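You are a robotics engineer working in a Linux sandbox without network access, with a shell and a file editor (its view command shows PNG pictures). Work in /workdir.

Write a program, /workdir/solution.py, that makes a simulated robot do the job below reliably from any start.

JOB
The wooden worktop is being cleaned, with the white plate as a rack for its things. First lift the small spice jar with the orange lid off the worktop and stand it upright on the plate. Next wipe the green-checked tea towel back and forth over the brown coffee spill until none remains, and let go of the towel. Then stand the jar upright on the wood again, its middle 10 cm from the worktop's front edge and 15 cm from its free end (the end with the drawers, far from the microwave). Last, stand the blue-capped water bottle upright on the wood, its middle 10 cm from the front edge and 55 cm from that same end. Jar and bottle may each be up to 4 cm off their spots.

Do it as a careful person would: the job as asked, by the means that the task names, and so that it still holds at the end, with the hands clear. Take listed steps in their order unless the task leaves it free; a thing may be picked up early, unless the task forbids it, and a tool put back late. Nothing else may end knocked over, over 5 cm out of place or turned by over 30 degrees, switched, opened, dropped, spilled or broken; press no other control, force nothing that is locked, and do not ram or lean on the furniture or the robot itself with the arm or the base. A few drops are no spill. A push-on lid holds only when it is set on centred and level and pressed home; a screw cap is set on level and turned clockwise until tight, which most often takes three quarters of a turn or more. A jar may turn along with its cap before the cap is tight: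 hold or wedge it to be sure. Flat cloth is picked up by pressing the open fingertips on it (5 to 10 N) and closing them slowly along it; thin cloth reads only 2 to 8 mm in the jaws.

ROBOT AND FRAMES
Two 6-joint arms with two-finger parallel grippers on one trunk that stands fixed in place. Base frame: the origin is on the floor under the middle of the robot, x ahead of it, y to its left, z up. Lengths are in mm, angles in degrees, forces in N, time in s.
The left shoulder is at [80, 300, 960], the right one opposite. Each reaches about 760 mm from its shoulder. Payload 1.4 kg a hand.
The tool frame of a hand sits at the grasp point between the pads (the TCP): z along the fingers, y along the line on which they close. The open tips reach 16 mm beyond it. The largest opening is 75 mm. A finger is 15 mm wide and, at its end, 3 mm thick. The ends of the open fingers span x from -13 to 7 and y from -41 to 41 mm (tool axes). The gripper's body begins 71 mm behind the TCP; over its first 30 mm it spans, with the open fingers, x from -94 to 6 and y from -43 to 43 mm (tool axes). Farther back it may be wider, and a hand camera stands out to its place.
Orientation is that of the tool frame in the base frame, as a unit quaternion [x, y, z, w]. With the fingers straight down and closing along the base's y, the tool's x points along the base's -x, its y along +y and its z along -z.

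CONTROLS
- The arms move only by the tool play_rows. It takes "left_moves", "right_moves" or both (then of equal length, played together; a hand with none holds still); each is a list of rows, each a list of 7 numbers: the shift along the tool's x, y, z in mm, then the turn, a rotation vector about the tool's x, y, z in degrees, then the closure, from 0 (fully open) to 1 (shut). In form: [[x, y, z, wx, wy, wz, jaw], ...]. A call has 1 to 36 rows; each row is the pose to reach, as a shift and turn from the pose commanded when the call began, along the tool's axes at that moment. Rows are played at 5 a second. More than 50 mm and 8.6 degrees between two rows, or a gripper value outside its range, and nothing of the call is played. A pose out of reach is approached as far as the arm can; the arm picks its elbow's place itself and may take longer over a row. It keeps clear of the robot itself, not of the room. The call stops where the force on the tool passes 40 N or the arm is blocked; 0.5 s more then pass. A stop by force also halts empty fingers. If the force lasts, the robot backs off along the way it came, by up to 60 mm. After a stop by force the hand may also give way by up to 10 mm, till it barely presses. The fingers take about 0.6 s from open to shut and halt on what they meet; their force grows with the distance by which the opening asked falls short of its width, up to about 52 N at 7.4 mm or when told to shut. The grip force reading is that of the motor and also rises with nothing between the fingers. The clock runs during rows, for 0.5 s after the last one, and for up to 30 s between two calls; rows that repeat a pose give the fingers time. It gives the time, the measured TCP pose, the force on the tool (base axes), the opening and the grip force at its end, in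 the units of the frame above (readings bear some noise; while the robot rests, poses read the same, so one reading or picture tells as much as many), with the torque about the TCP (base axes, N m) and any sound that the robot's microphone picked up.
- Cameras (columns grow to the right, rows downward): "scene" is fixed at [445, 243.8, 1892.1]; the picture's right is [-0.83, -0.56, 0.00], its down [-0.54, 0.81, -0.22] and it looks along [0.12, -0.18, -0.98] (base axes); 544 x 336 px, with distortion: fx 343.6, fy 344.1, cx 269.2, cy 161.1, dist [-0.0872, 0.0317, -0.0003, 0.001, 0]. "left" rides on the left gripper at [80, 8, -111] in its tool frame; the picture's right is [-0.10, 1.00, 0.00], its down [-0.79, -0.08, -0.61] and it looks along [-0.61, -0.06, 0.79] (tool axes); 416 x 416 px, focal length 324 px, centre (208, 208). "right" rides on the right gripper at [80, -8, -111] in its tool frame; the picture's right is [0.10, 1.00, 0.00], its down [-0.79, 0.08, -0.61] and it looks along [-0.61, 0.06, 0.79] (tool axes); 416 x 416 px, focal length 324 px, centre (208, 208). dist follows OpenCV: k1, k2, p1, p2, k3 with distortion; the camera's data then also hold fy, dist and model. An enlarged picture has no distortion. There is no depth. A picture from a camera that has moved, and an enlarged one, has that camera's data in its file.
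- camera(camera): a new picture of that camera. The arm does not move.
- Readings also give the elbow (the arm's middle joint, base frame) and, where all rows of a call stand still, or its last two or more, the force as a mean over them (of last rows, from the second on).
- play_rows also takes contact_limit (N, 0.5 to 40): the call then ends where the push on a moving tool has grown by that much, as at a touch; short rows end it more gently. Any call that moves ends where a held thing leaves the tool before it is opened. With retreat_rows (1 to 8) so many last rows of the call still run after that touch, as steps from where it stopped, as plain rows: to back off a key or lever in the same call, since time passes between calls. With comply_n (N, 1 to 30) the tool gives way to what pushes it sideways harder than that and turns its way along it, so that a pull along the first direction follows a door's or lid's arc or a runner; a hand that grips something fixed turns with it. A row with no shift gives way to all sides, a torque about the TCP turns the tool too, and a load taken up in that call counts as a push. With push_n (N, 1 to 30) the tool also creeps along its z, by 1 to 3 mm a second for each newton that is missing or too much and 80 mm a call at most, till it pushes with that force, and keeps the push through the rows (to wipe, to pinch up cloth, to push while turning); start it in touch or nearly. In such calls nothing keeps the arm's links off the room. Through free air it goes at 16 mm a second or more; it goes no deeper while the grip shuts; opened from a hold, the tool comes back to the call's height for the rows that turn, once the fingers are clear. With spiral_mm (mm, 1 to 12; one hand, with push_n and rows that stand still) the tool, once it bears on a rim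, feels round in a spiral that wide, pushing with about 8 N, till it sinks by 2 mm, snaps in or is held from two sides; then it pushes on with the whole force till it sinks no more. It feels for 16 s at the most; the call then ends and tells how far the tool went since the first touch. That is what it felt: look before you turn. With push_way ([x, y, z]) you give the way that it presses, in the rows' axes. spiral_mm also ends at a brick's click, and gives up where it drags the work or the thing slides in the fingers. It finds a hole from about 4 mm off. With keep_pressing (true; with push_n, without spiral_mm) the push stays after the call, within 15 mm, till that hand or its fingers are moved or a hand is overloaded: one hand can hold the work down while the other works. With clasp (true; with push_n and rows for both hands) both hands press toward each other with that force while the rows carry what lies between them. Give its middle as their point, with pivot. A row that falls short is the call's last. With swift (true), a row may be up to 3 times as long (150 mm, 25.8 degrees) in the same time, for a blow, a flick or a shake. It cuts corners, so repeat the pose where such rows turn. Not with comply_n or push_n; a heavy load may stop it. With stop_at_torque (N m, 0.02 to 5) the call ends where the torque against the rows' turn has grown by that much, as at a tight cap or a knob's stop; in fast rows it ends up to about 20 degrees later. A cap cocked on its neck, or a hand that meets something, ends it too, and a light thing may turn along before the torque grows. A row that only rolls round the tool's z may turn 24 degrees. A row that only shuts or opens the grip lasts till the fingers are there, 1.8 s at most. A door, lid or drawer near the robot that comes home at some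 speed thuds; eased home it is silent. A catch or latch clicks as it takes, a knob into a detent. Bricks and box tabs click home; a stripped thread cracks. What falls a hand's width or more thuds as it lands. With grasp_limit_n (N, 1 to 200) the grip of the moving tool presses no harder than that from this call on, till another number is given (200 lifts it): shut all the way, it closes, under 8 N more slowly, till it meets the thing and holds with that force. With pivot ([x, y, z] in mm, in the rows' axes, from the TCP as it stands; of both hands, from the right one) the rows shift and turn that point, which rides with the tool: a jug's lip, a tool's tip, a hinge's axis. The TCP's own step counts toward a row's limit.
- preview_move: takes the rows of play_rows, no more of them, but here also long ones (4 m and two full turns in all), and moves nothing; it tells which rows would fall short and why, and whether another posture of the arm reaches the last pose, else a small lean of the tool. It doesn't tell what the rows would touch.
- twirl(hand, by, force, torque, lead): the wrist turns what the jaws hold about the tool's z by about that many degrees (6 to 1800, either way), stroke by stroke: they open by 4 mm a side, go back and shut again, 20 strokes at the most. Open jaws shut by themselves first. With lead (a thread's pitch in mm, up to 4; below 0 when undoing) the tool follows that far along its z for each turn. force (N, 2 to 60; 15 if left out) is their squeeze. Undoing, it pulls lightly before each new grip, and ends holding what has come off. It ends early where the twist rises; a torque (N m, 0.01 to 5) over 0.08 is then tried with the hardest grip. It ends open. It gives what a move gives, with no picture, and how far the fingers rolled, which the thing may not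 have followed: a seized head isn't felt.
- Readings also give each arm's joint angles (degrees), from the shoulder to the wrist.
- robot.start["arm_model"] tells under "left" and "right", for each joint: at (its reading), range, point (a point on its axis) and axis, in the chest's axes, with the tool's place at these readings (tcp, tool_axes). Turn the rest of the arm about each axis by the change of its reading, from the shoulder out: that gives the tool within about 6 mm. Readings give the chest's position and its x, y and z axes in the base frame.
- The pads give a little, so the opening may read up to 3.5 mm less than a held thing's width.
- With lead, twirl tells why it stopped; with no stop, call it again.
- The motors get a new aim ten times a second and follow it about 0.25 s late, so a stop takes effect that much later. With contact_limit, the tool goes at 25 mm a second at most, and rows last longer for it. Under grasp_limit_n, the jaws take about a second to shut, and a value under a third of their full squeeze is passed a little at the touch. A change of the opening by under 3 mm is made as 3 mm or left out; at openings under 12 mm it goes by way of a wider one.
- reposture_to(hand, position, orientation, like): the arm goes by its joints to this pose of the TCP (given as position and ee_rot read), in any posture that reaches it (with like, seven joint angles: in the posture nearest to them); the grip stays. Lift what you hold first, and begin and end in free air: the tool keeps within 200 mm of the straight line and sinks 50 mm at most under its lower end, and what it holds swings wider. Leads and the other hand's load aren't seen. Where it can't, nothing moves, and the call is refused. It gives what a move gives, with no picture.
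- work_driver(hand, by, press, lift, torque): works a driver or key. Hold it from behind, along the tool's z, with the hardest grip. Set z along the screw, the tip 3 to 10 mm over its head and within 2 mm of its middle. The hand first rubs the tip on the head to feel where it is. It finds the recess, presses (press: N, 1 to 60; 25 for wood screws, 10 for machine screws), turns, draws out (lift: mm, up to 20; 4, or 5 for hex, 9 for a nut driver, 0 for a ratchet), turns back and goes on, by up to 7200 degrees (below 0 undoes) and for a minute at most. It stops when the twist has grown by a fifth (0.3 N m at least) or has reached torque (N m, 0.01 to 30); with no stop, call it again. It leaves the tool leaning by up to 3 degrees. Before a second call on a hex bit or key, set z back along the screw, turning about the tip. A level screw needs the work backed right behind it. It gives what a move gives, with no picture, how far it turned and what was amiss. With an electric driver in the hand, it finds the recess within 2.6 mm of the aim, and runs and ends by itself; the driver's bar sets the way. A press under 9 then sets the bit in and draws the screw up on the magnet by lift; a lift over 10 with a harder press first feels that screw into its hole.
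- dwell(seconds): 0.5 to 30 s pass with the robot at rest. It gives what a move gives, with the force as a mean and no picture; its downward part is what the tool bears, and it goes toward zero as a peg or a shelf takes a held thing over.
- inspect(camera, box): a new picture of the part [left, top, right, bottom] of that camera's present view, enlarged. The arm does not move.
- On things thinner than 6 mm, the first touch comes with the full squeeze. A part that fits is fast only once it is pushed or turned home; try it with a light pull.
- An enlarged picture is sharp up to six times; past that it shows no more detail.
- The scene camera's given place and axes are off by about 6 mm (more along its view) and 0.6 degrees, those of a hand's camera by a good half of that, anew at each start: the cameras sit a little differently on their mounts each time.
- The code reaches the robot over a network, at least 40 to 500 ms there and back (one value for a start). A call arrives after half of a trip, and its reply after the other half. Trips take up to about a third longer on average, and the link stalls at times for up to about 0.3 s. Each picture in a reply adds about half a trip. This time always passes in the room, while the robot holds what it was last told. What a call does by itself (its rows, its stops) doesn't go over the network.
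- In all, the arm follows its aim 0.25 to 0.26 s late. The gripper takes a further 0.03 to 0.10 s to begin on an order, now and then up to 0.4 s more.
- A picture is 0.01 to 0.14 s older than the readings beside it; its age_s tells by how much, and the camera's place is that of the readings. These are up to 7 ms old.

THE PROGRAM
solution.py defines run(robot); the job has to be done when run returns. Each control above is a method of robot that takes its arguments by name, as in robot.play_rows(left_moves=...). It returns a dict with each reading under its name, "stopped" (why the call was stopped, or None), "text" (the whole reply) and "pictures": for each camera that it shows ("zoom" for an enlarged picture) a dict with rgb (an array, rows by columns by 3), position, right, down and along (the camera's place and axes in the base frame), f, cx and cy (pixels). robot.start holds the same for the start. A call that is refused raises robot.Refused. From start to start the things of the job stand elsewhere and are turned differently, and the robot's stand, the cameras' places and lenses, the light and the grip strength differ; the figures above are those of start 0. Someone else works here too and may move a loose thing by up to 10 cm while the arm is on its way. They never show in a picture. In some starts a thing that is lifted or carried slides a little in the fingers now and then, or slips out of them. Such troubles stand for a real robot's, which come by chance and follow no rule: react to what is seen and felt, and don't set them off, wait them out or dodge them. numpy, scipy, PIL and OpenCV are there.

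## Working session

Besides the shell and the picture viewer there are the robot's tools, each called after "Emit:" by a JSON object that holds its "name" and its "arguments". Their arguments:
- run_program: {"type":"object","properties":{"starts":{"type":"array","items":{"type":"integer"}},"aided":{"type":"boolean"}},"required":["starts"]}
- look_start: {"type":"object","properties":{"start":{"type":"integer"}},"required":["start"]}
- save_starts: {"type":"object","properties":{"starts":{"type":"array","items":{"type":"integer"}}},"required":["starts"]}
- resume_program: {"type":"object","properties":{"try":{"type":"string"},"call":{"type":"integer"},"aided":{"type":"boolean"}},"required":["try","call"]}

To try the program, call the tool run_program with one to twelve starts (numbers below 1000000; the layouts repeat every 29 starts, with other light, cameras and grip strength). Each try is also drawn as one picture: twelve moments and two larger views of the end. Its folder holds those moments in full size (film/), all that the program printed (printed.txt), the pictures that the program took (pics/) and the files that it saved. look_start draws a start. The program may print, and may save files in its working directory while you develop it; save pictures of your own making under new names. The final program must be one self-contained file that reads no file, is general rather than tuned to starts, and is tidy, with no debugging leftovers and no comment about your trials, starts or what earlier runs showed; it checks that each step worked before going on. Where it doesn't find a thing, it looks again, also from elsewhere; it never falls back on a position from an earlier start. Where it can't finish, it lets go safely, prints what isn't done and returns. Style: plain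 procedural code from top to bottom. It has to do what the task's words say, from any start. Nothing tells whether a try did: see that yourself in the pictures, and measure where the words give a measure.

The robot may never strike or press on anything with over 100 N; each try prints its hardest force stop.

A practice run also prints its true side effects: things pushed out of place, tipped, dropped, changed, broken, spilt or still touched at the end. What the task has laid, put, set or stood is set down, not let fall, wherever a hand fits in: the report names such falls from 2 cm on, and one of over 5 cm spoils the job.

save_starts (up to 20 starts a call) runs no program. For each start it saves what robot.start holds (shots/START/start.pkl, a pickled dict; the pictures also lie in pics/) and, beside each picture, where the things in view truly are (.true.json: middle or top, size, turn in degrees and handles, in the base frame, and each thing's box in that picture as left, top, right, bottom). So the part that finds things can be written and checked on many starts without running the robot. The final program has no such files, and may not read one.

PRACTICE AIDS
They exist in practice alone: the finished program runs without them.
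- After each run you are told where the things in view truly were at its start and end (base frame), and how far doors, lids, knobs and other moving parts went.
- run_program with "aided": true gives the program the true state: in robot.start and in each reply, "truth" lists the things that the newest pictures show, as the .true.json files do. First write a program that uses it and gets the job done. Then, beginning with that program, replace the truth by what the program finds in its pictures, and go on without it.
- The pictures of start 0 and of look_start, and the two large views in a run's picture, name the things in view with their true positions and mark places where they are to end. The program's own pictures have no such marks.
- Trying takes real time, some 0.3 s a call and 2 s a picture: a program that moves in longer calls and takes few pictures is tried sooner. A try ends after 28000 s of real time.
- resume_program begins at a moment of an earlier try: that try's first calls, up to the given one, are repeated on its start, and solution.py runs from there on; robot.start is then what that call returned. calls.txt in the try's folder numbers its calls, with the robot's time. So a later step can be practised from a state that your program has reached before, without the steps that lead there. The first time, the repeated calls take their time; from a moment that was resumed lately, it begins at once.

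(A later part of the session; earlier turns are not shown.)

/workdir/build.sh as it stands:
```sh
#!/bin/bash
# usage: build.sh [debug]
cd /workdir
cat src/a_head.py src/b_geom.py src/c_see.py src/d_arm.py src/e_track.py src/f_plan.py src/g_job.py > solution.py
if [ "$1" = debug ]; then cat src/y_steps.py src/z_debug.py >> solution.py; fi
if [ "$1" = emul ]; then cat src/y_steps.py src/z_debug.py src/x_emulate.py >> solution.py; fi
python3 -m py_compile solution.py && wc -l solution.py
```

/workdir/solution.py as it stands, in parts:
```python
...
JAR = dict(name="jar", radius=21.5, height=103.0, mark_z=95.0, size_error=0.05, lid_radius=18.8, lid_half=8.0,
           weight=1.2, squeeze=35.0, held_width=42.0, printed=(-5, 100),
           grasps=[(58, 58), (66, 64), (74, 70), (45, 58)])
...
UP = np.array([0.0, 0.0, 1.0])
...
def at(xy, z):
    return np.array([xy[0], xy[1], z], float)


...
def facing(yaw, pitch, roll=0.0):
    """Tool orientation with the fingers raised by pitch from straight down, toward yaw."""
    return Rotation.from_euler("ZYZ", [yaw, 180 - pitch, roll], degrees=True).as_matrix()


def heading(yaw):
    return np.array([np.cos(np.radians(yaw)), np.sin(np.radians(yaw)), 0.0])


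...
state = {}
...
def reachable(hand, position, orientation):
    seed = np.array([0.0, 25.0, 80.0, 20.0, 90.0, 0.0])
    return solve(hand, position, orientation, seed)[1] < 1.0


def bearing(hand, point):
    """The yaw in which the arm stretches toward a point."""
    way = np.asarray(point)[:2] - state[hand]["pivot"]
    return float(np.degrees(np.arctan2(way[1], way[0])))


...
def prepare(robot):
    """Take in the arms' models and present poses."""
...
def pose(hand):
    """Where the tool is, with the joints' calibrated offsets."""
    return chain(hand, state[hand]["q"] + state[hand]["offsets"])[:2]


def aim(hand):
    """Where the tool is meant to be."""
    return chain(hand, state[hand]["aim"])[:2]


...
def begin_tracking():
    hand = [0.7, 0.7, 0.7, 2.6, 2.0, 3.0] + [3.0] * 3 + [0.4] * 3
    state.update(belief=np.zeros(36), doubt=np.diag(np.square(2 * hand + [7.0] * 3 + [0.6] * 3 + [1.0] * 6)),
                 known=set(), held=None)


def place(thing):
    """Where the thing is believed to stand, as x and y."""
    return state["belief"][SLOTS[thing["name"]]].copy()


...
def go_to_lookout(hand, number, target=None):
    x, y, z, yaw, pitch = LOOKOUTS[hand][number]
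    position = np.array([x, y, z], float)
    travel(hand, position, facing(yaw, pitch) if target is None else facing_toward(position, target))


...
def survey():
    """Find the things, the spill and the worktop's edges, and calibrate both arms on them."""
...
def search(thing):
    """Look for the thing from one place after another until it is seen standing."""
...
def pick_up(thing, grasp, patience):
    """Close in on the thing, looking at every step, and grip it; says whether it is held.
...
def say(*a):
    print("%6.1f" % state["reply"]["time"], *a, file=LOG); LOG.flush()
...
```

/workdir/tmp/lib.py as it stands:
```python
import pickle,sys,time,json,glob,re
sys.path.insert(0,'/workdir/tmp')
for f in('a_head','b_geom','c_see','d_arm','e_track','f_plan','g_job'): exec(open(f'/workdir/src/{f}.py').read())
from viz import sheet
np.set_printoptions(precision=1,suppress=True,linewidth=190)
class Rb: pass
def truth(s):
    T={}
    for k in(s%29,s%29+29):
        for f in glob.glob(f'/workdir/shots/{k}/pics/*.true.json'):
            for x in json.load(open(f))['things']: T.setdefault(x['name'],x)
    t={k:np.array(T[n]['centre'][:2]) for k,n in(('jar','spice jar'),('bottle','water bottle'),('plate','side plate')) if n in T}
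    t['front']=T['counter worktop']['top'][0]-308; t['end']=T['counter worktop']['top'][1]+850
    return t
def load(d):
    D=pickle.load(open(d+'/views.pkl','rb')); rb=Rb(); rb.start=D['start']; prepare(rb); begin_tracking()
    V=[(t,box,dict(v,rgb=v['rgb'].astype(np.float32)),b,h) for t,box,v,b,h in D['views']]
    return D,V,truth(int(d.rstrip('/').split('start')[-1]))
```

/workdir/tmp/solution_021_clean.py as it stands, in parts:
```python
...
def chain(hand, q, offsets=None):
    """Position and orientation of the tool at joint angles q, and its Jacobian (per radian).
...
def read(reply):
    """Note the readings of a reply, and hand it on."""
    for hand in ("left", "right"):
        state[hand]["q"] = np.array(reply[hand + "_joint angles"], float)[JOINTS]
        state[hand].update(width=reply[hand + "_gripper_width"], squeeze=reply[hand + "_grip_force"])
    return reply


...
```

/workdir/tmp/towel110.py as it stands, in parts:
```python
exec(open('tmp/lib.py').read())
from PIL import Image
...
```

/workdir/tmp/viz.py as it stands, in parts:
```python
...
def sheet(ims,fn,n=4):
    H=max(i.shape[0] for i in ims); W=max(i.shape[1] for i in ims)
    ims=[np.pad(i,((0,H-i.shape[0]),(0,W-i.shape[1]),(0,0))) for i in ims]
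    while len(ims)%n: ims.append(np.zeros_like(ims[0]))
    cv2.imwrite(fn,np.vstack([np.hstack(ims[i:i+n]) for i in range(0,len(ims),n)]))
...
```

View /workdir/tmp/v.png

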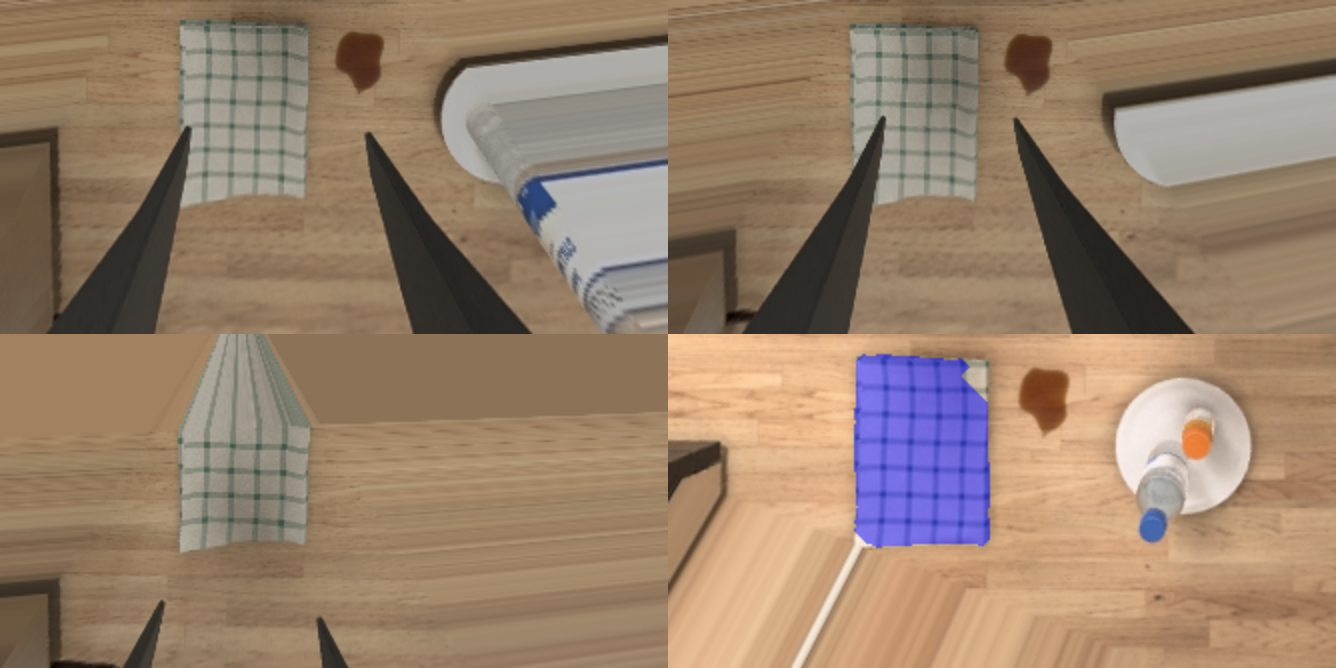

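```bash
cd /workdir && awk '$1<100' runs/022_start114/log.txt | grep -vE "^ *[0-9.]+ [<>] (carry|bring|plan_grasp|search)|slide 0" | sed -E 's/ +/ /g; s/\[ /[/g; s/ \]/]/g; s/True //' | cut -c1-165 | sed -n '3,75p' | grep -v "mv r"
```

```text
 4.1 mv l aim [325.2 299.2 1120.] err [-0.3 0.2 -0.9] [-0. 0.6 0.2] F [-2.0, 1.6, -4.0] w 75.0 0.0 
 9.2 mv l aim [340. 300. 1140.] err [1.7 -0.4 -1.2] [-0.1 0.3 -0.] F [-2.2, 0.4, -4.4] w 75.0 0.0 
 9.2 look scene ['bottle', 'jar', 'plate'] [586.7 127.9] [776.1 35.4] [752.4 54.2] [17.2 16.4 18.5] 
 9.2 look left [] [586.7 127.9] [776.1 35.4] [752.4 54.2] [17.2 16.4 18.5] [0. 0. 0. 0. 0. 0.]
 12.8 mv l aim [340. 420. 1150.] err [1.3 1.3 -1.2] [-0.1 -0.3 0.] F [-2.8, -1.9, -5.0] w 75.0 0.1 
 12.8 look left [] [586.7 127.9] [776.1 35.4] [752.4 54.2] [17.2 16.4 18.5] [0. 0. 0. 0. 0. 0.]
 16.1 mv l aim [380.2 378.4 1165.6] err [1.8 -1.2 -1.2] [0. -0.3 -0.2] F [-3.4, -1.2, -5.8] w 75.0 0.0 
 16.1 look left ['bottle', 'jar'] [597.2 137.4] [785.4 42.4] [763.1 63.] [11. 11.4 12.7] [0. 0.1 0.2 4.3 0.1 2.2]
 19.4 mv l aim [380. 150. 1170.] err [-0.4 -0.5 -1.1] [0.2 0.4 0.1] F [-2.0, 2.7, -5.6] w 75.0 0.1 
 19.4 look left ['bottle', 'jar', 'plate'] [594.6 132.9] [783.6 37.8] [761.1 56.6] [6.1 8.2 8.2] [-0.2 0.5 0.4 5.4 -1. 1.8]
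 21.7 look scene ['bottle', 'jar', 'plate'] [594.7 133.1] [783.8 38.2] [761.2 57.1] [6.1 7.8 7.9] 
 21.7 look right [] [594.7 133.1] [783.8 38.2] [761.2 57.1] [6.1 7.8 7.9] [0. 0. 0. 0. 0. 0.]
 26.2 look right ['bottle', 'jar'] [595.1 133.5] [784.5 38.8] [761.8 57.7] [5.6 7.3 7.4] [-0. 0. 0.1 1.7 1.4 -0.7]
 29.0 look right ['bottle', 'jar'] [593.7 135.1] [783.4 40.8] [760.6 59.8] [5.1 6.7 6.9] [-0.4 -0.1 0.2 2.5 0.9 -1.4]
 29.0 < survey None
 29.0 look scene ['bottle', 'jar', 'plate'] [593.7 135.2] [783.4 41.] [760.6 60.1] [5.1 6.5 6.7] 
 29.0 look left ['bottle', 'jar', 'plate'] [593.9 135.4] [783.8 41.] [761. 59.9] [4.8 6.3 6.3] [-0.3 0.4 0.3 5.6 -0.9 2.]
 29.0 look right ['bottle', 'jar'] [594. 135.6] [784.1 41.3] [761.3 60.3] [4.7 6.2 6.2] [-0.4 -0.1 0.2 2.6 0.9 -1.5]
 34.9 > pick_up jar {'hand': 'left', 'yaw': -17.1, 'pitch': 58, 'grip_height': 58} 0
 37.1 mv l aim [430.2 186.1 1019.4] err [0.6 -0.6 -0.] [-0. -0.2 0.] F [1.8, -2.2, 1.9] w 75.0 0.0 
 37.1 look left ['bottle', 'jar'] [593.9 136.8] [784.3 42.7] [761.2 61.6] [4.2 5.7 5.8] [-0.1 0.3 0.7 5.7 -0.8 2.1]
 40.2 mv l aim [492.1 168.1 999.9] err [0.4 0.5 -0.9] [0.2 0.2 0.1] F [-4.1, 1.2, -1.8] w 75.0 0.0 
 40.2 look left ['bottle', 'jar'] [594.3 136.3] [784.8 42.2] [761.6 61.1] [4. 5.5 5.5] [-0.1 0.3 0.7 5.7 -0.8 2.1]
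 43.1 mv l aim [540.3 152.9 984.9] err [0.6 1.4 -0.5] [0.2 0.3 0.1] F [-4.5, 1.1, 0.0] w 75.0 0.0 
 44.4 mv l aim [540.3 152.9 984.9] err [2.5 -1.6 3.] [-0.2 -0.7 -0.2] F [2.9, -0.2, 1.9] w 75.0 0.0 
 44.4 look left ['bottle', 'jar'] [594.2 135.5] [784.4 40.9] [761.3 59.9] [3.8 5.2 5.3] [-0.5 0.3 0.8 5.9 -1.1 1.8]
 46.7 mv l aim [540.2 152.2 985.] err [1.6 -0.9 -1.2] [-0.1 -0.3 -0.2] F [3.3, -0.9, -0.3] w 75.0 0.1 
 46.7 mv l aim [540.2 152.2 985.] err [1.6 -0.9 -1.2] [-0.1 -0.3 -0.2] F [3.3, -0.9, -0.3] w 75.0 0.1 
 46.7 look left ['bottle', 'jar'] [594.1 135.3] [784.4 40.6] [761.2 59.5] [3.6 5.1 5.2] [-0.6 0.2 0.8 5.9 -1.1 1.8]
 49.9 mv l aim [594.1 135.3 968.] err [3.3 -0.9 4.5] [-0.4 -1.1 -0.2] F [-3.6, 1.4, 0.5] w 75.0 0.1 
 52.6 mv l aim [594.1 135.3 968.] err [-1.2 -0.1 -2.5] [0. 0.4 -0.1] F [-0.5, 0.6, 2.3] w 75.0 0.1 
 55.3 mv l None aim [594.1 135.3 968.] err [-1.8 -0.2 -4.5] [0. 0.6 -0.2] F [-1.3, 0.5, 1.2] w 41.5 33.4 
 55.3 < pick_up True
 58.6 mv l aim [594.1 135.3 1002.4] err [-1.2 -0.5 -6.] [0.1 1.1 -0.2] F [-0.6, 0.9, -4.5] w 41.5 33.2 
 59.9 mv l aim [594.1 135.3 1002.4] err [0. 0.2 0.6] [0.2 0.1 -0.1] F [0.3, -0.1, -3.5] w 41.5 33.3 
 59.9 look scene ['bottle', 'plate'] [594.1 135.3] [784.4 40.6] [761.3 59.5] [3.6 5. 5.1] 
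 64.1 mv l aim [659.4 110.1 1002.4] err [0. 2.2 -1.] [0.4 0.2 0.2] F [-5.2, 3.1, -2.5] w 41.5 33.3 
 64.1 look scene ['bottle', 'plate'] [594.1 135.3] [784.3 40.5] [761.3 59.6] [3.6 5. 5.1] 
 68.3 mv l aim [724.7 85.2 1002.4] err [-0.4 3.1 -0.8] [0.6 -0.2 -0.2] F [-10.5, 5.0, -3.4] w 41.4 33.4 
 68.3 look scene ['bottle', 'plate'] [594.1 135.3] [784.3 40.5] [761.3 59.6] [3.6 4.9 5.1] 
 68.3 mv l aim [724.7 85.2 1002.4] err [-0.4 3.1 -0.8] [0.6 -0.2 -0.2] F [-10.5, 5.0, -3.4] w 41.4 33.4 
 68.3 > set_down
 71.6 mv l aim [724.7 85.2 990.4] err [-0.4 -1. -7.3] [0.5 0.6 -0.3] F [8.9, -3.3, 0.7] w 41.4 32.9 
 73.3 mv l aim [724.7 85.2 982.7] err [-0. -1.2 -4.5] [0.3 0.2 -0.2] F [10.5, -4.1, 0.8] w 41.4 33.6 
 75.0 mv l aim [724.7 85.2 977.7] err [-0.2 -2.1 -1.3] [0.3 -0. -0.3] F [7.9, -2.6, 0.2] w 41.4 33.0 
 76.7 mv l aim [724.7 85.2 975.5] err [0.2 -1.2 -0.6] [0.3 -0.1 -0.3] F [-12.3, 3.7, -4.1] w 41.4 32.9 
 79.0 mv l None aim [724.7 85.2 975.5] err [0.3 -2.2 -0.4] [0.2 -0.3 -0.3] F [3.8, -1.4, 1.0] w 75.0 0.1 
 81.9 mv l aim [623.5 118.4 1007.4] err [-2.9 -2.9 -8.] [0.4 1.2 -0.1] F [7.7, -3.0, 2.1] w 75.0 0.1 
 81.9 < set_down None
 81.9 look scene ['bottle', 'jar', 'plate'] [709. 69.4] [784.9 40.8] [761.9 60.] [6.3 4.9 5.] 
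 81.9 look left ['jar'] [710.3 70.1] [785.9 40.4] [762.8 59.6] [5.3 4.7 4.8] [-0.6 0.4 0.9 5.9 -1. 1.8]
 81.9 look right ['bottle', 'jar'] [711.8 69.8] [786.3 40.6] [763.3 59.8] [4.8 4.6 4.8] [-0.5 -0.1 0.2 2.6 0.9 -1.4]
 85.7 > pick_up jar {'hand': 'left', 'yaw': -19.5, 'pitch': 58, 'grip_height': 58} 0
 87.4 mv l aim [550.1 126.9 1025.4] err [-2.6 0.1 -6.9] [0.7 1.2 -0.] F [6.4, -1.7, -0.2] w 75.0 0.1 
 87.4 look left ['bottle', 'jar'] [712.1 68.9] [787.1 40.5] [764. 59.7] [4.6 4.5 4.7] [-0.6 0.5 0.9 5.8 -0.7 1.9]
 90.5 mv l aim [611.7 104.4 1005.9] err [-0.4 -0.6 -1.9] [0.3 0.1 -0.] F [-5.8, 2.8, -1.9] w 75.0 0.2 
 90.5 look left ['bottle', 'jar'] [712.2 68.4] [787.4 40.3] [764.3 59.6] [4.4 4.3 4.5] [-0.7 0.4 0.9 5.7 -0.7 1.7]
 93.5 mv l aim [658.9 87.2 990.9] err [-1.1 0.8 -3.] [0.6 0.5 -0.1] F [-5.6, 2.2, -0.7] w 75.0 0.0 
 93.5 mv l aim [658.9 87.2 990.9] err [-1.1 0.8 -3.] [0.6 0.5 -0.1] F [-5.6, 2.2, -0.7] w 75.0 0.0 
 93.5 look left ['jar'] [712.1 68.5] [787.4 40.4] [764.3 59.7] [4.3 4.3 4.5] [-0.7 0.4 0.9 5.7 -0.7 1.7]
 95.7 mv l aim [658.8 87.3 991.] err [-1. 0.8 -3.] [0.6 0.5 -0.1] F [-4.0, 1.4, -0.7] w 75.0 0.1 
 95.7 mv l aim [658.8 87.3 991.] err [-1. 0.8 -3.] [0.6 0.5 -0.1] F [-4.0, 1.4, -0.7] w 75.0 0.1 
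 95.7 look left ['jar'] [711.9 68.6] [787.3 40.5] [764.2 59.7] [4.2 4.3 4.5] [-0.7 0.4 0.9 5.7 -0.7 1.7]
 98.7 mv l aim [711.9 68.6 974.] err [0.1 3.2 -2.7] [0.8 0.6 -0.1] F [-9.2, 3.9, -3.6] w 75.0 0.1 
```

```bash
cd /workdir && cat > tmp/heldviews.py <<'EOF'
exec(open('tmp/lib.py').read())
d=sys.argv[1]; D,V,T=load(d); ims=[]
spans=[tuple(map(float,a.split('-'))) for a in sys.argv[2:]]
for t,box,v,b,held in V:
    if v['camera']=='left' and any(a<=t<=c for a,c in spans):
        im=cv2.resize(v['rgb'][:,:,::-1].astype(np.uint8),(300,300)); cv2.putText(im,'%.0f %s'%(t,held),(2,14),0,.5,(0,0,255),1); ims.append(im)
sheet(ims,'tmp/v.png',5)
EOF
grep -E "> set_down|< set_down|< pick_up" runs/022_start114/log.txt | tr -s ' ' | tr '\n' ';'; python3 tmp/heldviews.py runs/022_start114 54-83 100-127 300-333
```

```text
 55.3 < pick_up True; 68.3 > set_down; 81.9 < set_down None; 104.1 < pick_up True; 111.5 > set_down; 126.5 < set_down None; 294.0 < pick_up True; 315.6 > set_down; 332.8 < set_down None; 355.1 < pick_up True; 362.9 > set_down; 380.4 < set_down None; 413.7 < pick_up True; 431.0 > set_down; 449.0 < set_down None; 470.8 < pick_up True; 477.2 > set_down; 495.1 < set_down None;
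```

View /workdir/tmp/v.png

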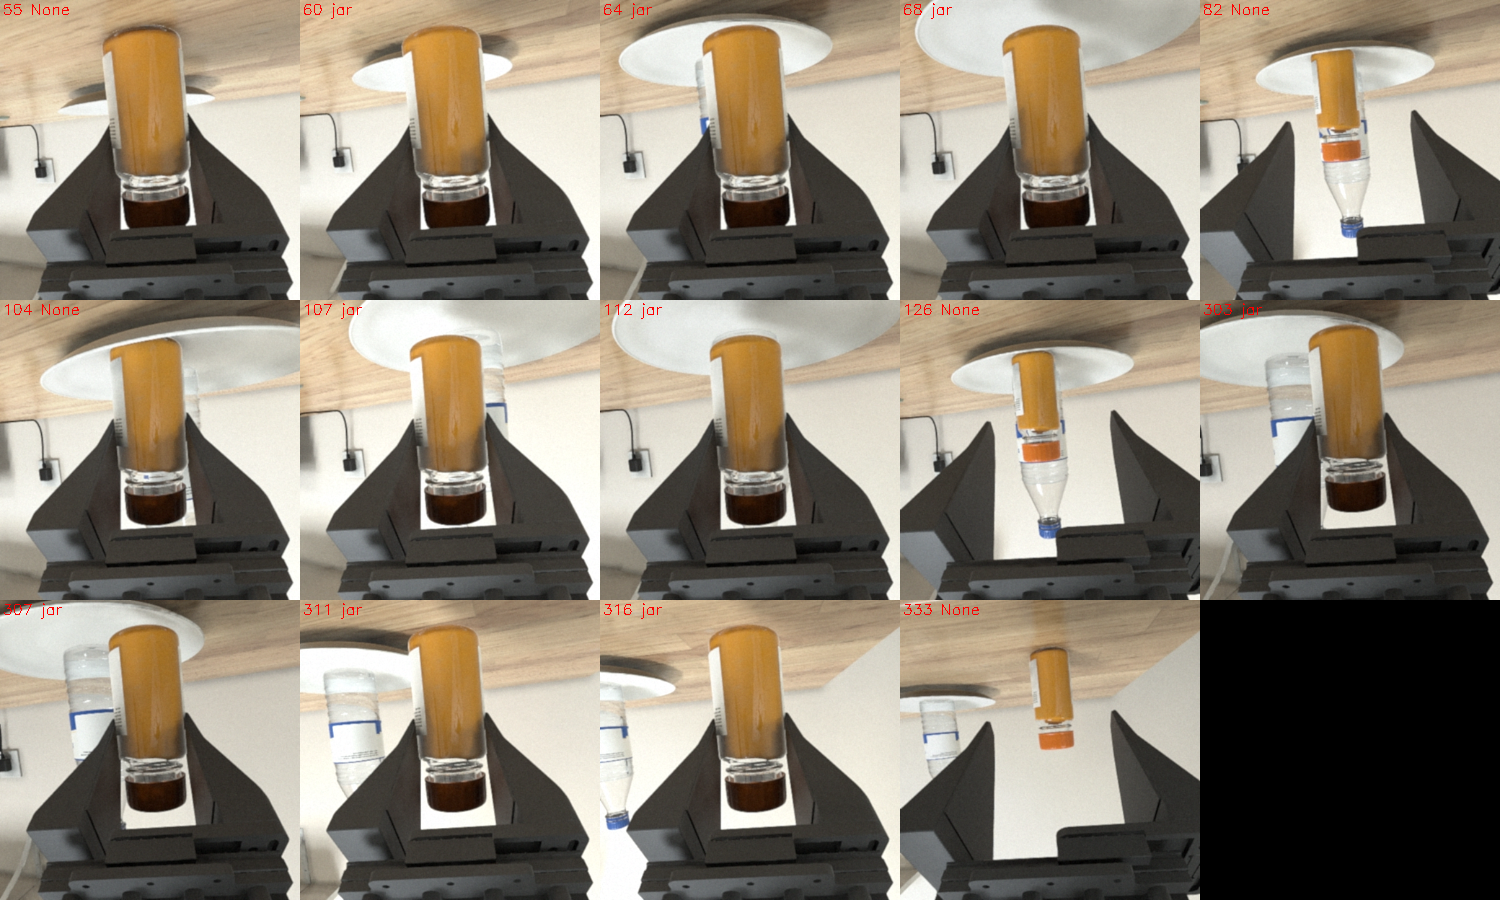

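```bash
cd /workdir && f() { awk -v a=$2 -v b=$3 '$1>=a && $1<=b' runs/$1/log.txt | grep -vE "^ *[0-9.]+ [<>] |slide 0|mv r" | sed -E 's/ +/ /g; s/\[ /[/g; s/ \]/]/g; s/True //' | cut -c1-120; echo; }; f 022_start114 104 126.6 | grep -v "look right"; f 022_start114 315 332.9 | grep -v "look right"; f 022_start114 362 380.5| grep -v "look right"; f 022_start114 431 449.1| grep -v "look right"; grep -H "^jump" runs/01[6-9]_*/printed.txt | cut -c6-120
```

```text
 104.1 mv l None aim [711.9 68.6 974.] err [0.9 -0.4 -2.1] [0.1 -0. 0.2] F [2.7, -1.4, -0.5] w 41.5 32.9 
 107.3 mv l aim [711.9 68.6 1004.9] err [-0.6 0.9 -0.8] [0.3 0.5 0.1] F [-7.8, 4.4, -4.8] w 41.5 33.0 
 107.3 mv l aim [711.9 68.6 1004.9] err [-0.6 0.9 -0.8] [0.3 0.5 0.1] F [-7.8, 4.4, -4.8] w 41.5 33.0 
 107.3 look scene ['bottle', 'plate'] [711.9 68.6] [787.3 40.4] [764.2 59.7] [4.2 4.3 4.5] 
 111.5 mv l aim [729.4 85.6 1004.3] err [0.1 1.5 -2.1] [0.2 0.3 0.2] F [-4.5, 1.4, -0.8] w 41.5 32.7 
 111.5 look scene ['bottle', 'plate'] [711.9 68.6] [787.3 40.4] [764.2 59.7] [4.2 4.2 4.4] 
 111.5 mv l aim [729.4 85.6 1004.3] err [0.1 1.5 -2.1] [0.2 0.3 0.2] F [-4.5, 1.4, -0.8] w 41.5 32.7 
 114.6 mv l aim [729.4 85.6 992.3] err [0.3 1.4 -7.7] [0.4 0.9 0.2] F [8.4, -2.5, -0.6] w 41.5 33.0 
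 116.3 mv l aim [729.4 85.6 985.6] err [-0.8 0.5 -7.8] [0.4 1. 0.2] F [7.1, -3.1, -0.9] w 41.5 33.1 
 118.0 mv l aim [729.4 85.6 980.6] err [-0.7 0.4 -7.5] [0.3 1. 0.2] F [8.6, -3.3, -0.1] w 41.5 33.0 
 119.7 mv l aim [729.4 85.6 975.6] err [0.8 -1. -2.8] [0.1 0.2 0.2] F [8.7, -3.4, 1.2] w 41.5 32.3 
 121.4 mv l aim [729.4 85.6 971.8] err [-1.1 -1.8 -0.9] [-0.1 -0.1 0.2] F [8.0, -2.9, 3.1] w 41.5 32.5 
 123.6 mv l None aim [729.4 85.6 971.8] err [-1.8 0.2 1.] [0.2 0.3 0.3] F [3.0, -1.3, 1.9] w 74.5 0.1 
 126.5 mv l aim [627.9 117.7 1003.8] err [-2.3 -1.5 -7.8] [0.4 1.4 0.4] F [4.8, -3.1, 0.8] w 74.5 0.1 
 126.5 look scene ['bottle', 'jar', 'plate'] [721.4 67.1] [787.5 40.7] [764.4 60.1] [5.9 4.2 4.4] 
 126.5 look left ['jar'] [722.1 69.] [787.6 40.8] [764.6 60.2] [5. 4.2 4.4] [-0.7 0.4 1. 5.8 -0.7 1.7]

 315.6 mv l aim [587.3 278. 1010.6] err [-0.5 1.3 -4.2] [-0.1 0.6 -0.] F [6.8, -0.8, 0.6] w 41.3 33.7 
 315.6 look scene ['bottle', 'plate'] [722.6 67.3] [787.9 40.8] [765. 60.2] [3.8 3.9 4.] 
 315.6 mv l aim [587.3 278. 1010.6] err [-0.5 1.3 -4.2] [-0.1 0.6 -0.] F [6.8, -0.8, 0.6] w 41.3 33.7 
 318.8 mv l aim [587.3 278. 998.6] err [-1.2 1.3 -1.8] [-0.1 0.2 -0.] F [0.7, -0.3, 0.2] w 41.3 34.7 
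 320.7 mv l aim [587.3 278. 986.6] err [-1.7 1.4 1.1] [-0.1 0. -0.] F [-0.4, -0.9, 0.9] w 41.3 34.1 
 322.6 mv l aim [587.3 278. 976.5] err [-1.9 2.2 -2.3] [-0.1 0.5 0.1] F [-3.9, -0.3, -0.2] w 41.3 33.7 
 324.3 mv l aim [587.3 278. 971.5] err [-1.6 2.2 -1.5] [-0.1 0.3 0.1] F [-0.5, 0.2, 1.6] w 41.3 34.1 
 326.1 mv l aim [587.3 278. 966.5] err [1.3 2.1 3.1] [-0.2 -0.6 0.1] F [1.5, -0.3, 1.4] w 41.3 34.0 
 327.8 mv l aim [587.3 278. 968.6] err [1.2 1.7 0.6] [-0.3 -0.6 0.1] F [-2.7, -0.7, -0.2] w 41.3 33.8 
 329.9 mv l None aim [587.3 278. 968.6] err [0. 2.3 -0.7] [0. -0.2 -0.] F [-1.9, -0.8, 0.5] w 75.0 0.1 
 332.8 mv l aim [480.9 281.9 1000.5] err [-2.8 1.6 -3.6] [0. 1.1 -0.2] F [3.8, -0.6, 1.3] w 75.0 0.1 
 332.8 look scene ['bottle', 'jar', 'plate'] [608.6 275.6] [787.7 40.9] [764.8 60.3] [6. 3.8 4.] 
 332.8 look left ['jar'] [609. 277.2] [787.8 41.] [764.9 60.5] [4.5 3.8 4.] [-0.7 0.6 0.8 5.5 -1.3 1.4]

 362.9 mv l aim [587.8 280.8 1005.2] err [0.3 -2.1 -1.2] [0.2 0.1 -0.4] F [5.9, -0.5, -0.6] w 41.0 33.8 
 362.9 look scene ['bottle', 'plate'] [608.4 276.7] [787.7 41.] [764.8 60.6] [3.3 3.7 3.9] 
 362.9 mv l aim [587.8 280.8 1005.2] err [0.3 -2.1 -1.2] [0.2 0.1 -0.4] F [5.9, -0.5, -0.6] w 41.0 33.8 
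 366.1 mv l aim [587.8 280.8 993.2] err [-1.1 -1.5 0.6] [0.1 -0.1 -0.4] F [-4.6, 0.2, -1.1] w 41.0 33.3 
 367.9 mv l aim [587.8 280.8 981.2] err [-0.6 -1.5 1.2] [0.1 -0.2 -0.4] F [-0.2, -0.8, 0.6] w 41.0 33.6 
 369.8 mv l aim [587.8 280.8 971.] err [-0.9 -1.5 -0.6] [0.1 -0. -0.4] F [-0.2, -0.6, 0.0] w 41.0 33.5 
 371.5 mv l aim [587.8 280.8 966.] err [0.1 -2.4 1.2] [0.1 -0.4 -0.5] F [-0.7, -0.4, 1.8] w 41.0 33.6 
 373.2 mv l aim [587.8 280.8 961.] err [2.2 -1.6 5.9] [0.1 -1.4 -0.4] F [-6.0, -0.5, -0.7] w 41.0 34.0 
 375.1 mv l aim [587.8 280.8 966.] err [0.5 -1.9 0.6] [-0. -0.5 -0.4] F [-6.1, -0.6, -1.7] w 41.0 33.6 
 377.5 mv l None aim [587.8 280.8 966.] err [0.2 -1.9 0.3] [-0. -0.4 -0.4] F [0.0, 0.2, 0.0] w 75.0 0.0 
 380.4 mv l aim [481.4 283.9 997.9] err [-2.7 -1.2 -4.3] [0.1 0.9 -0.4] F [4.3, 0.0, 0.4] w 75.0 0.1 
 380.4 look scene ['bottle', 'jar', 'plate'] [589.4 275.7] [787.7 41.1] [764.8 60.6] [5.8 3.7 3.8] 
 380.4 look left ['jar'] [589.4 276.5] [787.8 41.1] [764.9 60.7] [4.3 3.7 3.8] [-0.8 0.6 0.8 5.5 -1.5 1.3]
 380.4 look scene ['bottle', 'jar', 'plate'] [589.6 276.5] [787.9 41.1] [765. 60.8] [3.5 3.6 3.8] 
 380.4 look left ['jar'] [589.6 276.5] [787.9 41.1] [765. 60.7] [3.4 3.6 3.8] [-0.8 0.6 0.8 5.6 -1.5 1.3]

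 431.0 mv l aim [587.8 -122.9 1074.5] err [2. -1.5 2.3] [-0.4 -0.4 0.3] F [6.0, -5.1, -3.6] w 57.6 23.1 
 431.0 look scene ['jar', 'plate'] [589.8 277.3] [787.7 41.3] [764.9 61.3] [2.9 3.6 3.6] 
 431.0 mv l aim [587.8 -122.9 1074.5] err [2. -1.5 2.3] [-0.4 -0.4 0.3] F [6.0, -5.1, -3.6] w 57.6 23.1 
 434.1 mv l aim [587.8 -122.9 1062.5] err [0.7 -1.5 8.9] [-0.9 -1. 0.3] F [1.8, -1.7, -2.7] w 57.6 23.4 
 436.0 mv l aim [587.8 -122.9 1050.5] err [-0.6 -1.9 14.1] [-1.2 -1.4 0.2] F [-0.4, 0.2, -1.6] w 57.6 22.7 
 437.9 mv l aim [587.8 -122.9 1038.5] err [0.2 -2.2 10.7] [-1.1 -1.2 0.3] F [2.9, -3.6, -0.8] w 57.6 22.5 
 439.6 mv l aim [587.8 -122.9 1030.8] err [-0.5 -1.9 9.2] [-0.9 -1. 0.2] F [-0.3, 1.3, -1.8] w 57.6 23.2 
 441.3 mv l aim [587.8 -122.9 1025.8] err [-0.1 -1.9 13.6] [-1.2 -1.4 0.3] F [1.3, -0.3, -0.8] w 57.6 22.8 
 443.9 mv l aim [587.8 -122.9 1038.4] err [0.4 -3. -0.6] [-0.3 -0. 0.2] F [3.0, -1.6, -0.4] w 57.6 22.3 
 445.8 mv l None aim [587.8 -122.9 1038.4] err [1. -1.8 0.1] [-0.1 -0.2 0.6] F [2.3, -1.1, -3.6] w 74.6 0.1 
 449.0 mv l aim [495.7 -50.8 1073.5] err [0. 0.4 -7.6] [1. 0.8 0.5] F [5.5, -4.7, -0.8] w 74.6 0.1 
 449.0 look scene ['bottle', 'jar', 'plate'] [589.6 277.1] [607.7 -115.] [764.6 61.] [2.9 5.4 3.6] 
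 449.0 look left [] [589.6 277.1] [607.7 -115.] [764.6 61.] [2.9 5.4 3.6] [-0.7 0.6 0.7 5.6 -0.8 0.7]

016_start56/printed.txt:jump 59.6 scene jar [704.7  88.6] [691.5  81.5]
016_start56/printed.txt:jump 225.1 scene jar [570.6 285.5] [585.5 283.7]
016_start56/printed.txt:jump 276.5 scene bottle [ 570.9 -120. ] [ 592.9 -123.1]
017_start41/printed.txt:jump 266.1 scene bottle [674.3  80.6] [644.7  89.9]
017_start42/printed.txt:jump 305.1 scene bottle [749.  -21.4] [738.2  25.8]
017_start42/printed.txt:jump 334.4 scene bottle [756.2  16.2] [747.6  39. ]
017_start42/printed.txt:jump 381.8 scene bottle [ 632.4 -122.5] [ 641.1 -140.2]
017_start43/printed.txt:jump 323.1 scene bottle [764.5 131.6] [736.4 134.7]
017_start85/printed.txt:jump 70.8 scene jar [723.9  82.6] [708.2  71.2]
017_start85/printed.txt:jump 287.2 scene jar [588.5 280.1] [602.9 277.9]
017_start85/printed.txt:jump 343.1 scene bottle [ 586.2 -122.7] [ 605.6 -129.9]
018_start48/printed.txt:jump 281.0 left jar [634.9 328. ] [605.8 333. ]
018_start48/printed.txt:jump 281.0 right jar [603.2 335.5] [641.1 336.1]
018_start52/printed.txt:jump 237.6 scene jar [587.3 139.5] [686.4  93.4]
018_start52/printed.txt:jump 269.7 scene bottle [671.4  41.6] [664.9  23.7]
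019_start52/printed.txt:jump 285.8 scene bottle [696.7  33.8] [676.2  40.2]
```

```bash
cd /workdir && cat > tmp/truthlog.py <<'EOF'


# ---- truth logging (aided runs only)
TRUTHS = []
class Spy:
    def __init__(self, robot): self.r = robot
    def __getattr__(self, name):
        f = getattr(self.r, name)
        if name != "camera": return f
        def g(**k):
            rep = f(**k)
            things = rep.get("truth") or []
            things = things["things"] if isinstance(things, dict) else things
            out = [(t["name"], np.array(t["centre"], float)) for t in things if t["name"] in ("spice jar", "water bottle", "lid") and "centre" in t]
            TRUTHS.append((state["reply"]["time"], k["camera"], out, state["left"]["q"].copy(), state["belief"].copy(), state["held"] and state["held"]["name"], state["left"]["width"]))
            say("   TRUE", *[x for n, c in out for x in (n[:5], c)], "tcp", pose("left")[0])
            return rep
        return g
_run2 = run
def run(robot):
    _run2(Spy(robot))
    pickle.dump(TRUTHS, open("truths.pkl", "wb"))
_move = move
def move(hand, *a, **k):
    r = _move(hand, *a, **k)
    if hand == "left" and state["held"]: state["robot"].camera(camera="left")
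    return r
_grip = grip
def grip(hand, *a, **k):
    r = _grip(hand, *a, **k)
    if hand == "left": state["robot"].camera(camera="left")
    return r
EOF
./build.sh debug; cat tmp/truthlog.py >> solution.py; cat >> solution.py <<'EOF'
def wipe(): pass
EOF
python3 -c "
import json,glob
print(json.load(open(glob.glob('shots/0/pics/*left.true.json')[0]))['things'][0])"
```

```text
1368 solution.py
{'name': 'spice jar', 'centre': [583.0, 183.0, 960.0], 'size': [43.0, 43.0, 100.0], 'yaw': 92.0, 'tilt': 0, 'foot_top_z': [910.0, 1010.0]}
```

Emit:
{"name": "run_program", "arguments": {"starts": [114], "aided": true}}

```text
start 114: the program ran to its end; ended at 204 s after 157 calls; force stops 0; side effects: spice tipped; picture: runs/023_start114/film.png
truly, at the start (base frame, mm): spice jar middle [586.0, 136.0, 960.0], turned 62.0 degrees; side plate middle [751.0, 60.0, 920.0], turned 0.0 degrees; tea towel middle [660.0, -334.0, 913.0], its own corners [[519.0, -436.0, 911.0], [525.0, -434.0, 913.0], [525.0, -434.0, 915.0], [521.0, -427.0, 917.0]], 26% lying open; counter worktop top [788.0, -420.0, 910.0], turned -90.0 degrees; water bottle middle [776.0, 40.0, 1023.0], turned 0.0 degrees; lid middle [586.0, 136.0, 1004.0], turned 62.0 degrees; top counter drawer middle [724.0, 78.0, 778.0], slid to 0.0 (shut 0.0, open 475.0); left counter cupboard door middle [527.0, -504.0, 510.0], turned to 0.0 degrees (shut 0.0, open 94.0)
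truly, at the end (base frame, mm): spice jar middle [742.0, 86.0, 938.0], turned 105.0 degrees; side plate middle [751.0, 60.0, 920.0], turned 0.0 degrees; tea towel middle [660.0, -334.0, 913.0], its own corners [[519.0, -436.0, 911.0], [525.0, -434.0, 913.0], [525.0, -434.0, 915.0], [521.0, -427.0, 917.0]], 26% lying open; counter worktop top [788.0, -420.0, 910.0], turned -90.0 degrees; water bottle middle [776.0, 40.0, 1023.0], turned 0.0 degrees
truly, parts that move: top counter drawer slides from 0 (shut) to 475 (open) mm: 0 at the start, 0 to 0 on the way, 0 at the end; left counter cupboard door turns from 0 (shut) to 94 (open) degrees: 0 at the start, 0 to 0 on the way, 0 at the end
jump 82.1 scene jar [724.2  83.2] [734.6  63.5]
jump 146.8 scene jar [730.5  81.9] [770.3  92. ]
Stopped, as the jar is not seen standing anywhere. Not done: standing the jar on the plate; wiping up the coffee; standing the jar on its spot; standing the bottle on its spot; checking that jar and bottle are on their spots
front/end [488.2 428.7] [772.   93.4] [786.7  40.3] [763.5  59.8]
```

```bash
cd /workdir && f() { awk -v a=$2 -v b=$3 '$1>=a && $1<=b' runs/$1/log.txt | grep -vE "^ *[0-9.]+ [<>] (carry|bring|plan|search)|slide 0|mv r|look " | sed -E 's/ +/ /g; s/\[ /[/g; s/ \]/]/g; s/True //; s/water \[[^]]*\] //; s/lid \[77[0-9]\. [^]]*\] //' | cut -c1-120 | uniq; echo; }; f 023_start114 46 83
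```

```text
 48.7 mv l aim [594.4 135.1 968.] err [3.6 -0.4 5.] [-0.3 -1.1 0.2] F [-8.0, 3.8, -1.0] w 75.0 0.1 
 50.0 mv l aim [594.4 135.1 968.] err [-1.4 -0.4 -2.8] [0.1 0.4 -0.1] F [-4.5, 1.7, 0.4] w 75.0 0.0 
 52.7 mv l None aim [594.4 135.1 968.] err [-1.5 -0.7 -1.9] [-0.1 0.3 -0.1] F [-1.5, 1.1, 1.4] w 41.3 33.2 
 52.7 TRUE spice [586. 136. 960.] lid [586. 136. 1005.] tcp [592.9 134.3 966.1]
 52.7 < pick_up True
 56.7 mv l aim [594.4 135.1 1005.1] err [-0.9 -0.5 -4.1] [0.1 0.9 -0.3] F [0.1, 0.5, -4.1] w 41.3 33.5 
 56.7 TRUE spice [585. 135. 993.] lid [586. 135. 1037.] tcp [593.5 134.6 1001.]
 58.5 mv l aim [594.4 135.1 1005.1] err [0.3 0.3 0.7] [0.2 0. 0.2] F [5.2, -1.6, -1.4] w 41.3 33.5 
 58.5 TRUE spice [586. 135. 998.] lid [586. 135. 1042.] tcp [594.6 135.4 1005.8]
 62.7 mv l aim [659.8 109.6 1005.1] err [-0.2 1.6 -1.] [0.4 0.1 0.3] F [-7.1, 2.8, -3.4] w 41.3 33.3 
 62.7 TRUE spice [649. 111. 997.] lid [649. 111. 1041.] tcp [659.6 111.3 1004.1]
 67.5 mv l aim [724.7 84.5 1004.8] err [-1. 0.8 1.1] [0.3 -0.1 -0.2] F [-4.2, 1.0, -1.3] w 41.3 33.4 
 67.5 TRUE spice [686. 70. 997.] lid [687. 70. 1042.] tcp [723.7 85.3 1006.]
 67.5 mv l aim [724.8 84.5 1004.8] err [-1. 0.8 1.1] [0.3 -0.1 -0.2] F [-4.2, 1.0, -1.3] w 41.3 33.4 
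 67.5 > set_down
 71.3 mv l aim [724.8 84.5 992.8] err [-0.5 -1.6 -9.9] [0.6 1. -0.2] F [11.3, -3.5, 0.3] w 41.3 32.9 
 71.3 TRUE spice [690. 68. 973.] lid [691. 68. 1018.] tcp [724.3 82.9 982.9]
 73.5 mv l aim [724.8 84.5 987.8] err [-1.2 -2.7 -6.5] [0.4 0.7 -0.3] F [8.9, -2.5, 0.7] w 41.3 33.6 
 73.5 TRUE spice [691. 68. 972.] lid [692. 67. 1016.] tcp [723.5 81.8 981.3]
 75.7 mv l aim [724.8 84.5 980.3] err [-2.2 -2.2 -2.2] [0.2 0.1 -0.1] F [6.1, -2.2, 1.5] w 41.3 33.3 
 75.7 TRUE spice [692. 67. 971.] lid [693. 67. 1015.] tcp [722.6 82.4 978.1]
 78.6 mv l None aim [724.8 84.5 980.3] err [-2.2 -2.1 -2.2] [0.2 0. -0.2] F [-0.8, -0.4, -0.7] w 75.0 0.1 
 78.6 TRUE spice [712. 65. 968.] lid [728. 63. 1010.] tcp [722.6 82.4 978.1]
 82.1 mv l aim [623.6 117.7 1012.3] err [-3.6 -2.5 -8.3] [0.3 1.2 -0.1] F [5.1, -3.2, 1.3] w 75.0 0.2 
 82.1 < set_down None
 82.1 TRUE spice [712. 65. 968.] lid [728. 63. 1010.] tcp [620. 115.2 1004.]
 82.1 TRUE spice [712. 65. 968.] lid [728. 63. 1010.] tcp [620. 115.2 1004.1]
 82.1 TRUE spice [712. 65. 968.] lid [728. 63. 1010.] tcp [619.1 113.7 1003.2]
```

```bash
cd /workdir && cat > tmp/tr.py <<'EOF'
exec(open('tmp/lib.py').read())
d=sys.argv[1]; D,V,T=load(d); TR=pickle.load(open(d+'/truths.pkl','rb'))
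print('rest q',state['left']['q'], np.array(D['start']['arm_model']['left']['range']).tolist())
last=None
for t,cam,out,q,b,held,w in TR:
    j=[c for n,c in out if n=='spice jar']
    if not held or not j or t==last: continue
    last=t
    p0,r0,_=chain('left',q,np.zeros(6)); p1,r1,_=chain('left',q+b[:6],b[:6])
    print('%.0f'%t,'q',q,'read',p0,'model',p1,'true-read',j[0]-p0,'true-model',j[0]-p1)
EOF
python3 tmp/tr.py runs/023_start114
```

```text
rest q [ 0.4 26.6 93.3 59.7 90.3 -0.3] [[-148.0, 173.0], [-88.0, 118.0], [0.0, 0.0], [2.0, 175.0], [-88.0, 88.0], [2.0, 178.0], [-118.0, 118.0]]
57 q [19.1 18.4 93.8  3.9 91.9 -1. ] read [ 581.2  126.4 1028.2] model [ 593.5  134.6 1001. ] true-read [  3.8   8.6 -35.2] true-model [-8.5  0.4 -8. ]
58 q [19.2 18.  93.8  3.5 92.6 -1. ] read [ 582.   127.3 1033.3] model [ 594.6  135.4 1005.8] true-read [  4.    7.7 -35.3] true-model [-8.6 -0.4 -7.8]
63 q [19.4 34.3 70.1 11.2 92.5 -1.1] read [ 646.3  102.4 1031.7] model [ 659.6  111.3 1004.1] true-read [  2.7   8.6 -34.7] true-model [-10.6  -0.3  -7.1]
68 q [19.6 61.8 20.7 32.8 91.8 -1.4] read [ 708.6   76.  1033.7] model [ 723.7   85.3 1006. ] true-read [-22.6  -6.  -36.7] true-model [-37.7 -15.3  -9. ]
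71 q [19.8 60.2 28.5 27.7 91.9 -1.3] read [ 710.    73.2 1010.4] model [724.3  82.9 982.9] true-read [-20.   -5.2 -37.4] true-model [-34.3 -14.9  -9.9]
74 q [19.9 58.9 31.6 25.6 91.9 -1.2] read [ 709.2   72.1 1008.9] model [723.5  81.8 981.3] true-read [-18.2  -4.1 -36.9] true-model [-32.5 -13.8  -9.3]
76 q [19.9 56.5 37.4 21.5 92.  -1.1] read [ 708.2   72.7 1006. ] model [722.6  82.4 978.1] true-read [-16.2  -5.7 -35. ] true-model [-30.6 -15.4  -7.1]
79 q [19.9 56.5 37.4 21.5 92.  -1.2] read [ 708.2   72.8 1006. ] model [722.6  82.4 978.1] true-read [  3.8  -7.8 -38. ] true-model [-10.6 -17.4 -10.1]
110 q [20.6 56.6 37.7 13.3 91.2 -1.3] read [ 721.6   56.4 1032.1] model [ 739.4   63.8 1000.4] true-read [-14.6  -1.4 -40.1] true-model [-32.4  -8.8  -8.4]
114 q [20.9 55.9 37.6 13.3 91.5 -1.2] read [ 719.8   54.  1041.3] model [ 738.1   61.2 1009.4] true-read [-13.8  -2.  -41.3] true-model [-32.1  -9.2  -9.4]
118 q [22.8 35.  75.1 -1.7 93.8 -0.3] read [ 650.8   64.1 1030.8] model [667.3  72.  999.8] true-read [  4.2  10.9 -38.8] true-model [-12.3   3.   -7.8]
123 q [17.  40.3 65.1  2.6 88.8 -2.6] read [ 688.9  106.4 1037.9] model [ 705.1  113.  1006.7] true-read [ -2.9   3.6 -37.9] true-model [-19.1  -3.   -6.7]
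128 q [19.3 49.9 48.  10.2 91.5 -1.6] read [ 710.9   78.2 1039.3] model [ 728.1   85.4 1007.8] true-read [ -9.9   0.8 -38.3] true-model [-27.1  -6.4  -6.8]
132 q [19.4 49.8 51.5  7.3 91.5 -1.6] read [ 710.3   77.2 1022.8] model [727.   84.5 991.5] true-read [ -9.3   0.8 -38.8] true-model [-26.   -6.5  -7.5]
134 q [19.5 49.9 53.4  5.2 91.5 -1.6] read [ 710.6   75.8 1014. ] model [727.1  83.2 982.6] true-read [ -8.6   2.2 -38. ] true-model [-25.1  -5.2  -6.6]
136 q [19.5 49.8 55.1  3.7 91.5 -1.5] read [ 710.1   75.9 1007. ] model [726.4  83.4 975.6] true-read [ -8.1   2.1 -39. ] true-model [-24.4  -5.4  -7.6]
139 q [19.6 49.9 55.8  2.  91.6 -1.5] read [ 711.7   74.4 1006.5] model [728.3  81.8 974.9] true-read [ -6.7   2.6 -38.5] true-model [-23.3  -4.8  -6.9]
141 q [19.5 50.  56.   1.6 91.5 -1.5] read [ 712.4   75.1 1005.2] model [729.   82.5 973.5] true-read [ -7.4   1.9 -37.2] true-model [-24.   -5.5  -5.5]
143 q [19.5 50.  56.   2.2 91.6 -1.5] read [ 711.4   75.8 1002.9] model [727.7  83.2 971.5] true-read [  9.6   9.2 -36.9] true-model [-6.7  1.8 -5.5]
```

```bash
cd /workdir && cat > tmp/calib_tail.py <<'EOF'


# ---- calibration experiment (aided)
def run(robot):
    prepare(robot); begin_tracking(); state.update(towel_held=False, drag=3.3)
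    survey(); search(JAR)
    grasp = dict(hand="left", yaw=bearing("left", place(JAR)), pitch=58, grip_height=58)
    go_to_lookout("right", 0)
    for k in range(3):
        if pick_up(JAR, grasp, k): break
    rows = []
    def note():
        rep = robot.camera(camera="left")
        things = rep.get("truth") or []
        things = things["things"] if isinstance(things, dict) else things
        rows.append(dict(q=state["left"]["q"].copy(), width=state["left"]["width"], reply={k: v for k, v in state["reply"].items() if k.startswith(("left", "chest"))}, things=[t for t in things if t["name"] in ("spice jar", "lid")], offsets=state["left"]["offsets"].copy()))
    note()
    p, R = aim("left"); move("left", (p + 60 * UP, R), speed=50, push=1.2 * UP); note()
    pivot = at(state["left"]["pivot"], 0)
    for yaw, sets in ((8, ((58, 1020, 0, 0), (58, 1130, 0, 0), (85, 1070, 0, 0), (30, 1040, 0, 0), (58, 1040, 25, 0), (58, 1040, 0, 30))), (-42, ((58, 1020, 0, 0), (80, 1070, -20, 0)))):
        for pitch, z, swing, roll in sets:
            O = facing(yaw + swing, pitch, roll)
            rs = [r for r in range(400, 800, 10) if reachable("left", pivot + r * heading(yaw) + z * UP, O)]
            if not rs: continue
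            rs = sorted({rs[0], (rs[0] + rs[-1]) // 2, max(rs[0], rs[-1] - 60), max(rs[0], rs[-1] - 25), rs[-1]})
            p, R = aim("left"); y0 = bearing("left", p)
            move("left", (pivot + 400 * heading(y0) + p[2] * UP, R), speed=120)
            for r in rs:
                move("left", (pivot + r * heading(yaw) + z * UP, O), speed=120); note()
    pickle.dump(dict(rows=rows, start={k: v for k, v in robot.start.items() if k not in ("pictures", "truth")}), open("calib.pkl", "wb"))
    print(len(rows), state["left"]["width"])
EOF
./build.sh debug; cat tmp/calib_tail.py >> solution.py
```

```text
1368 solution.py
```

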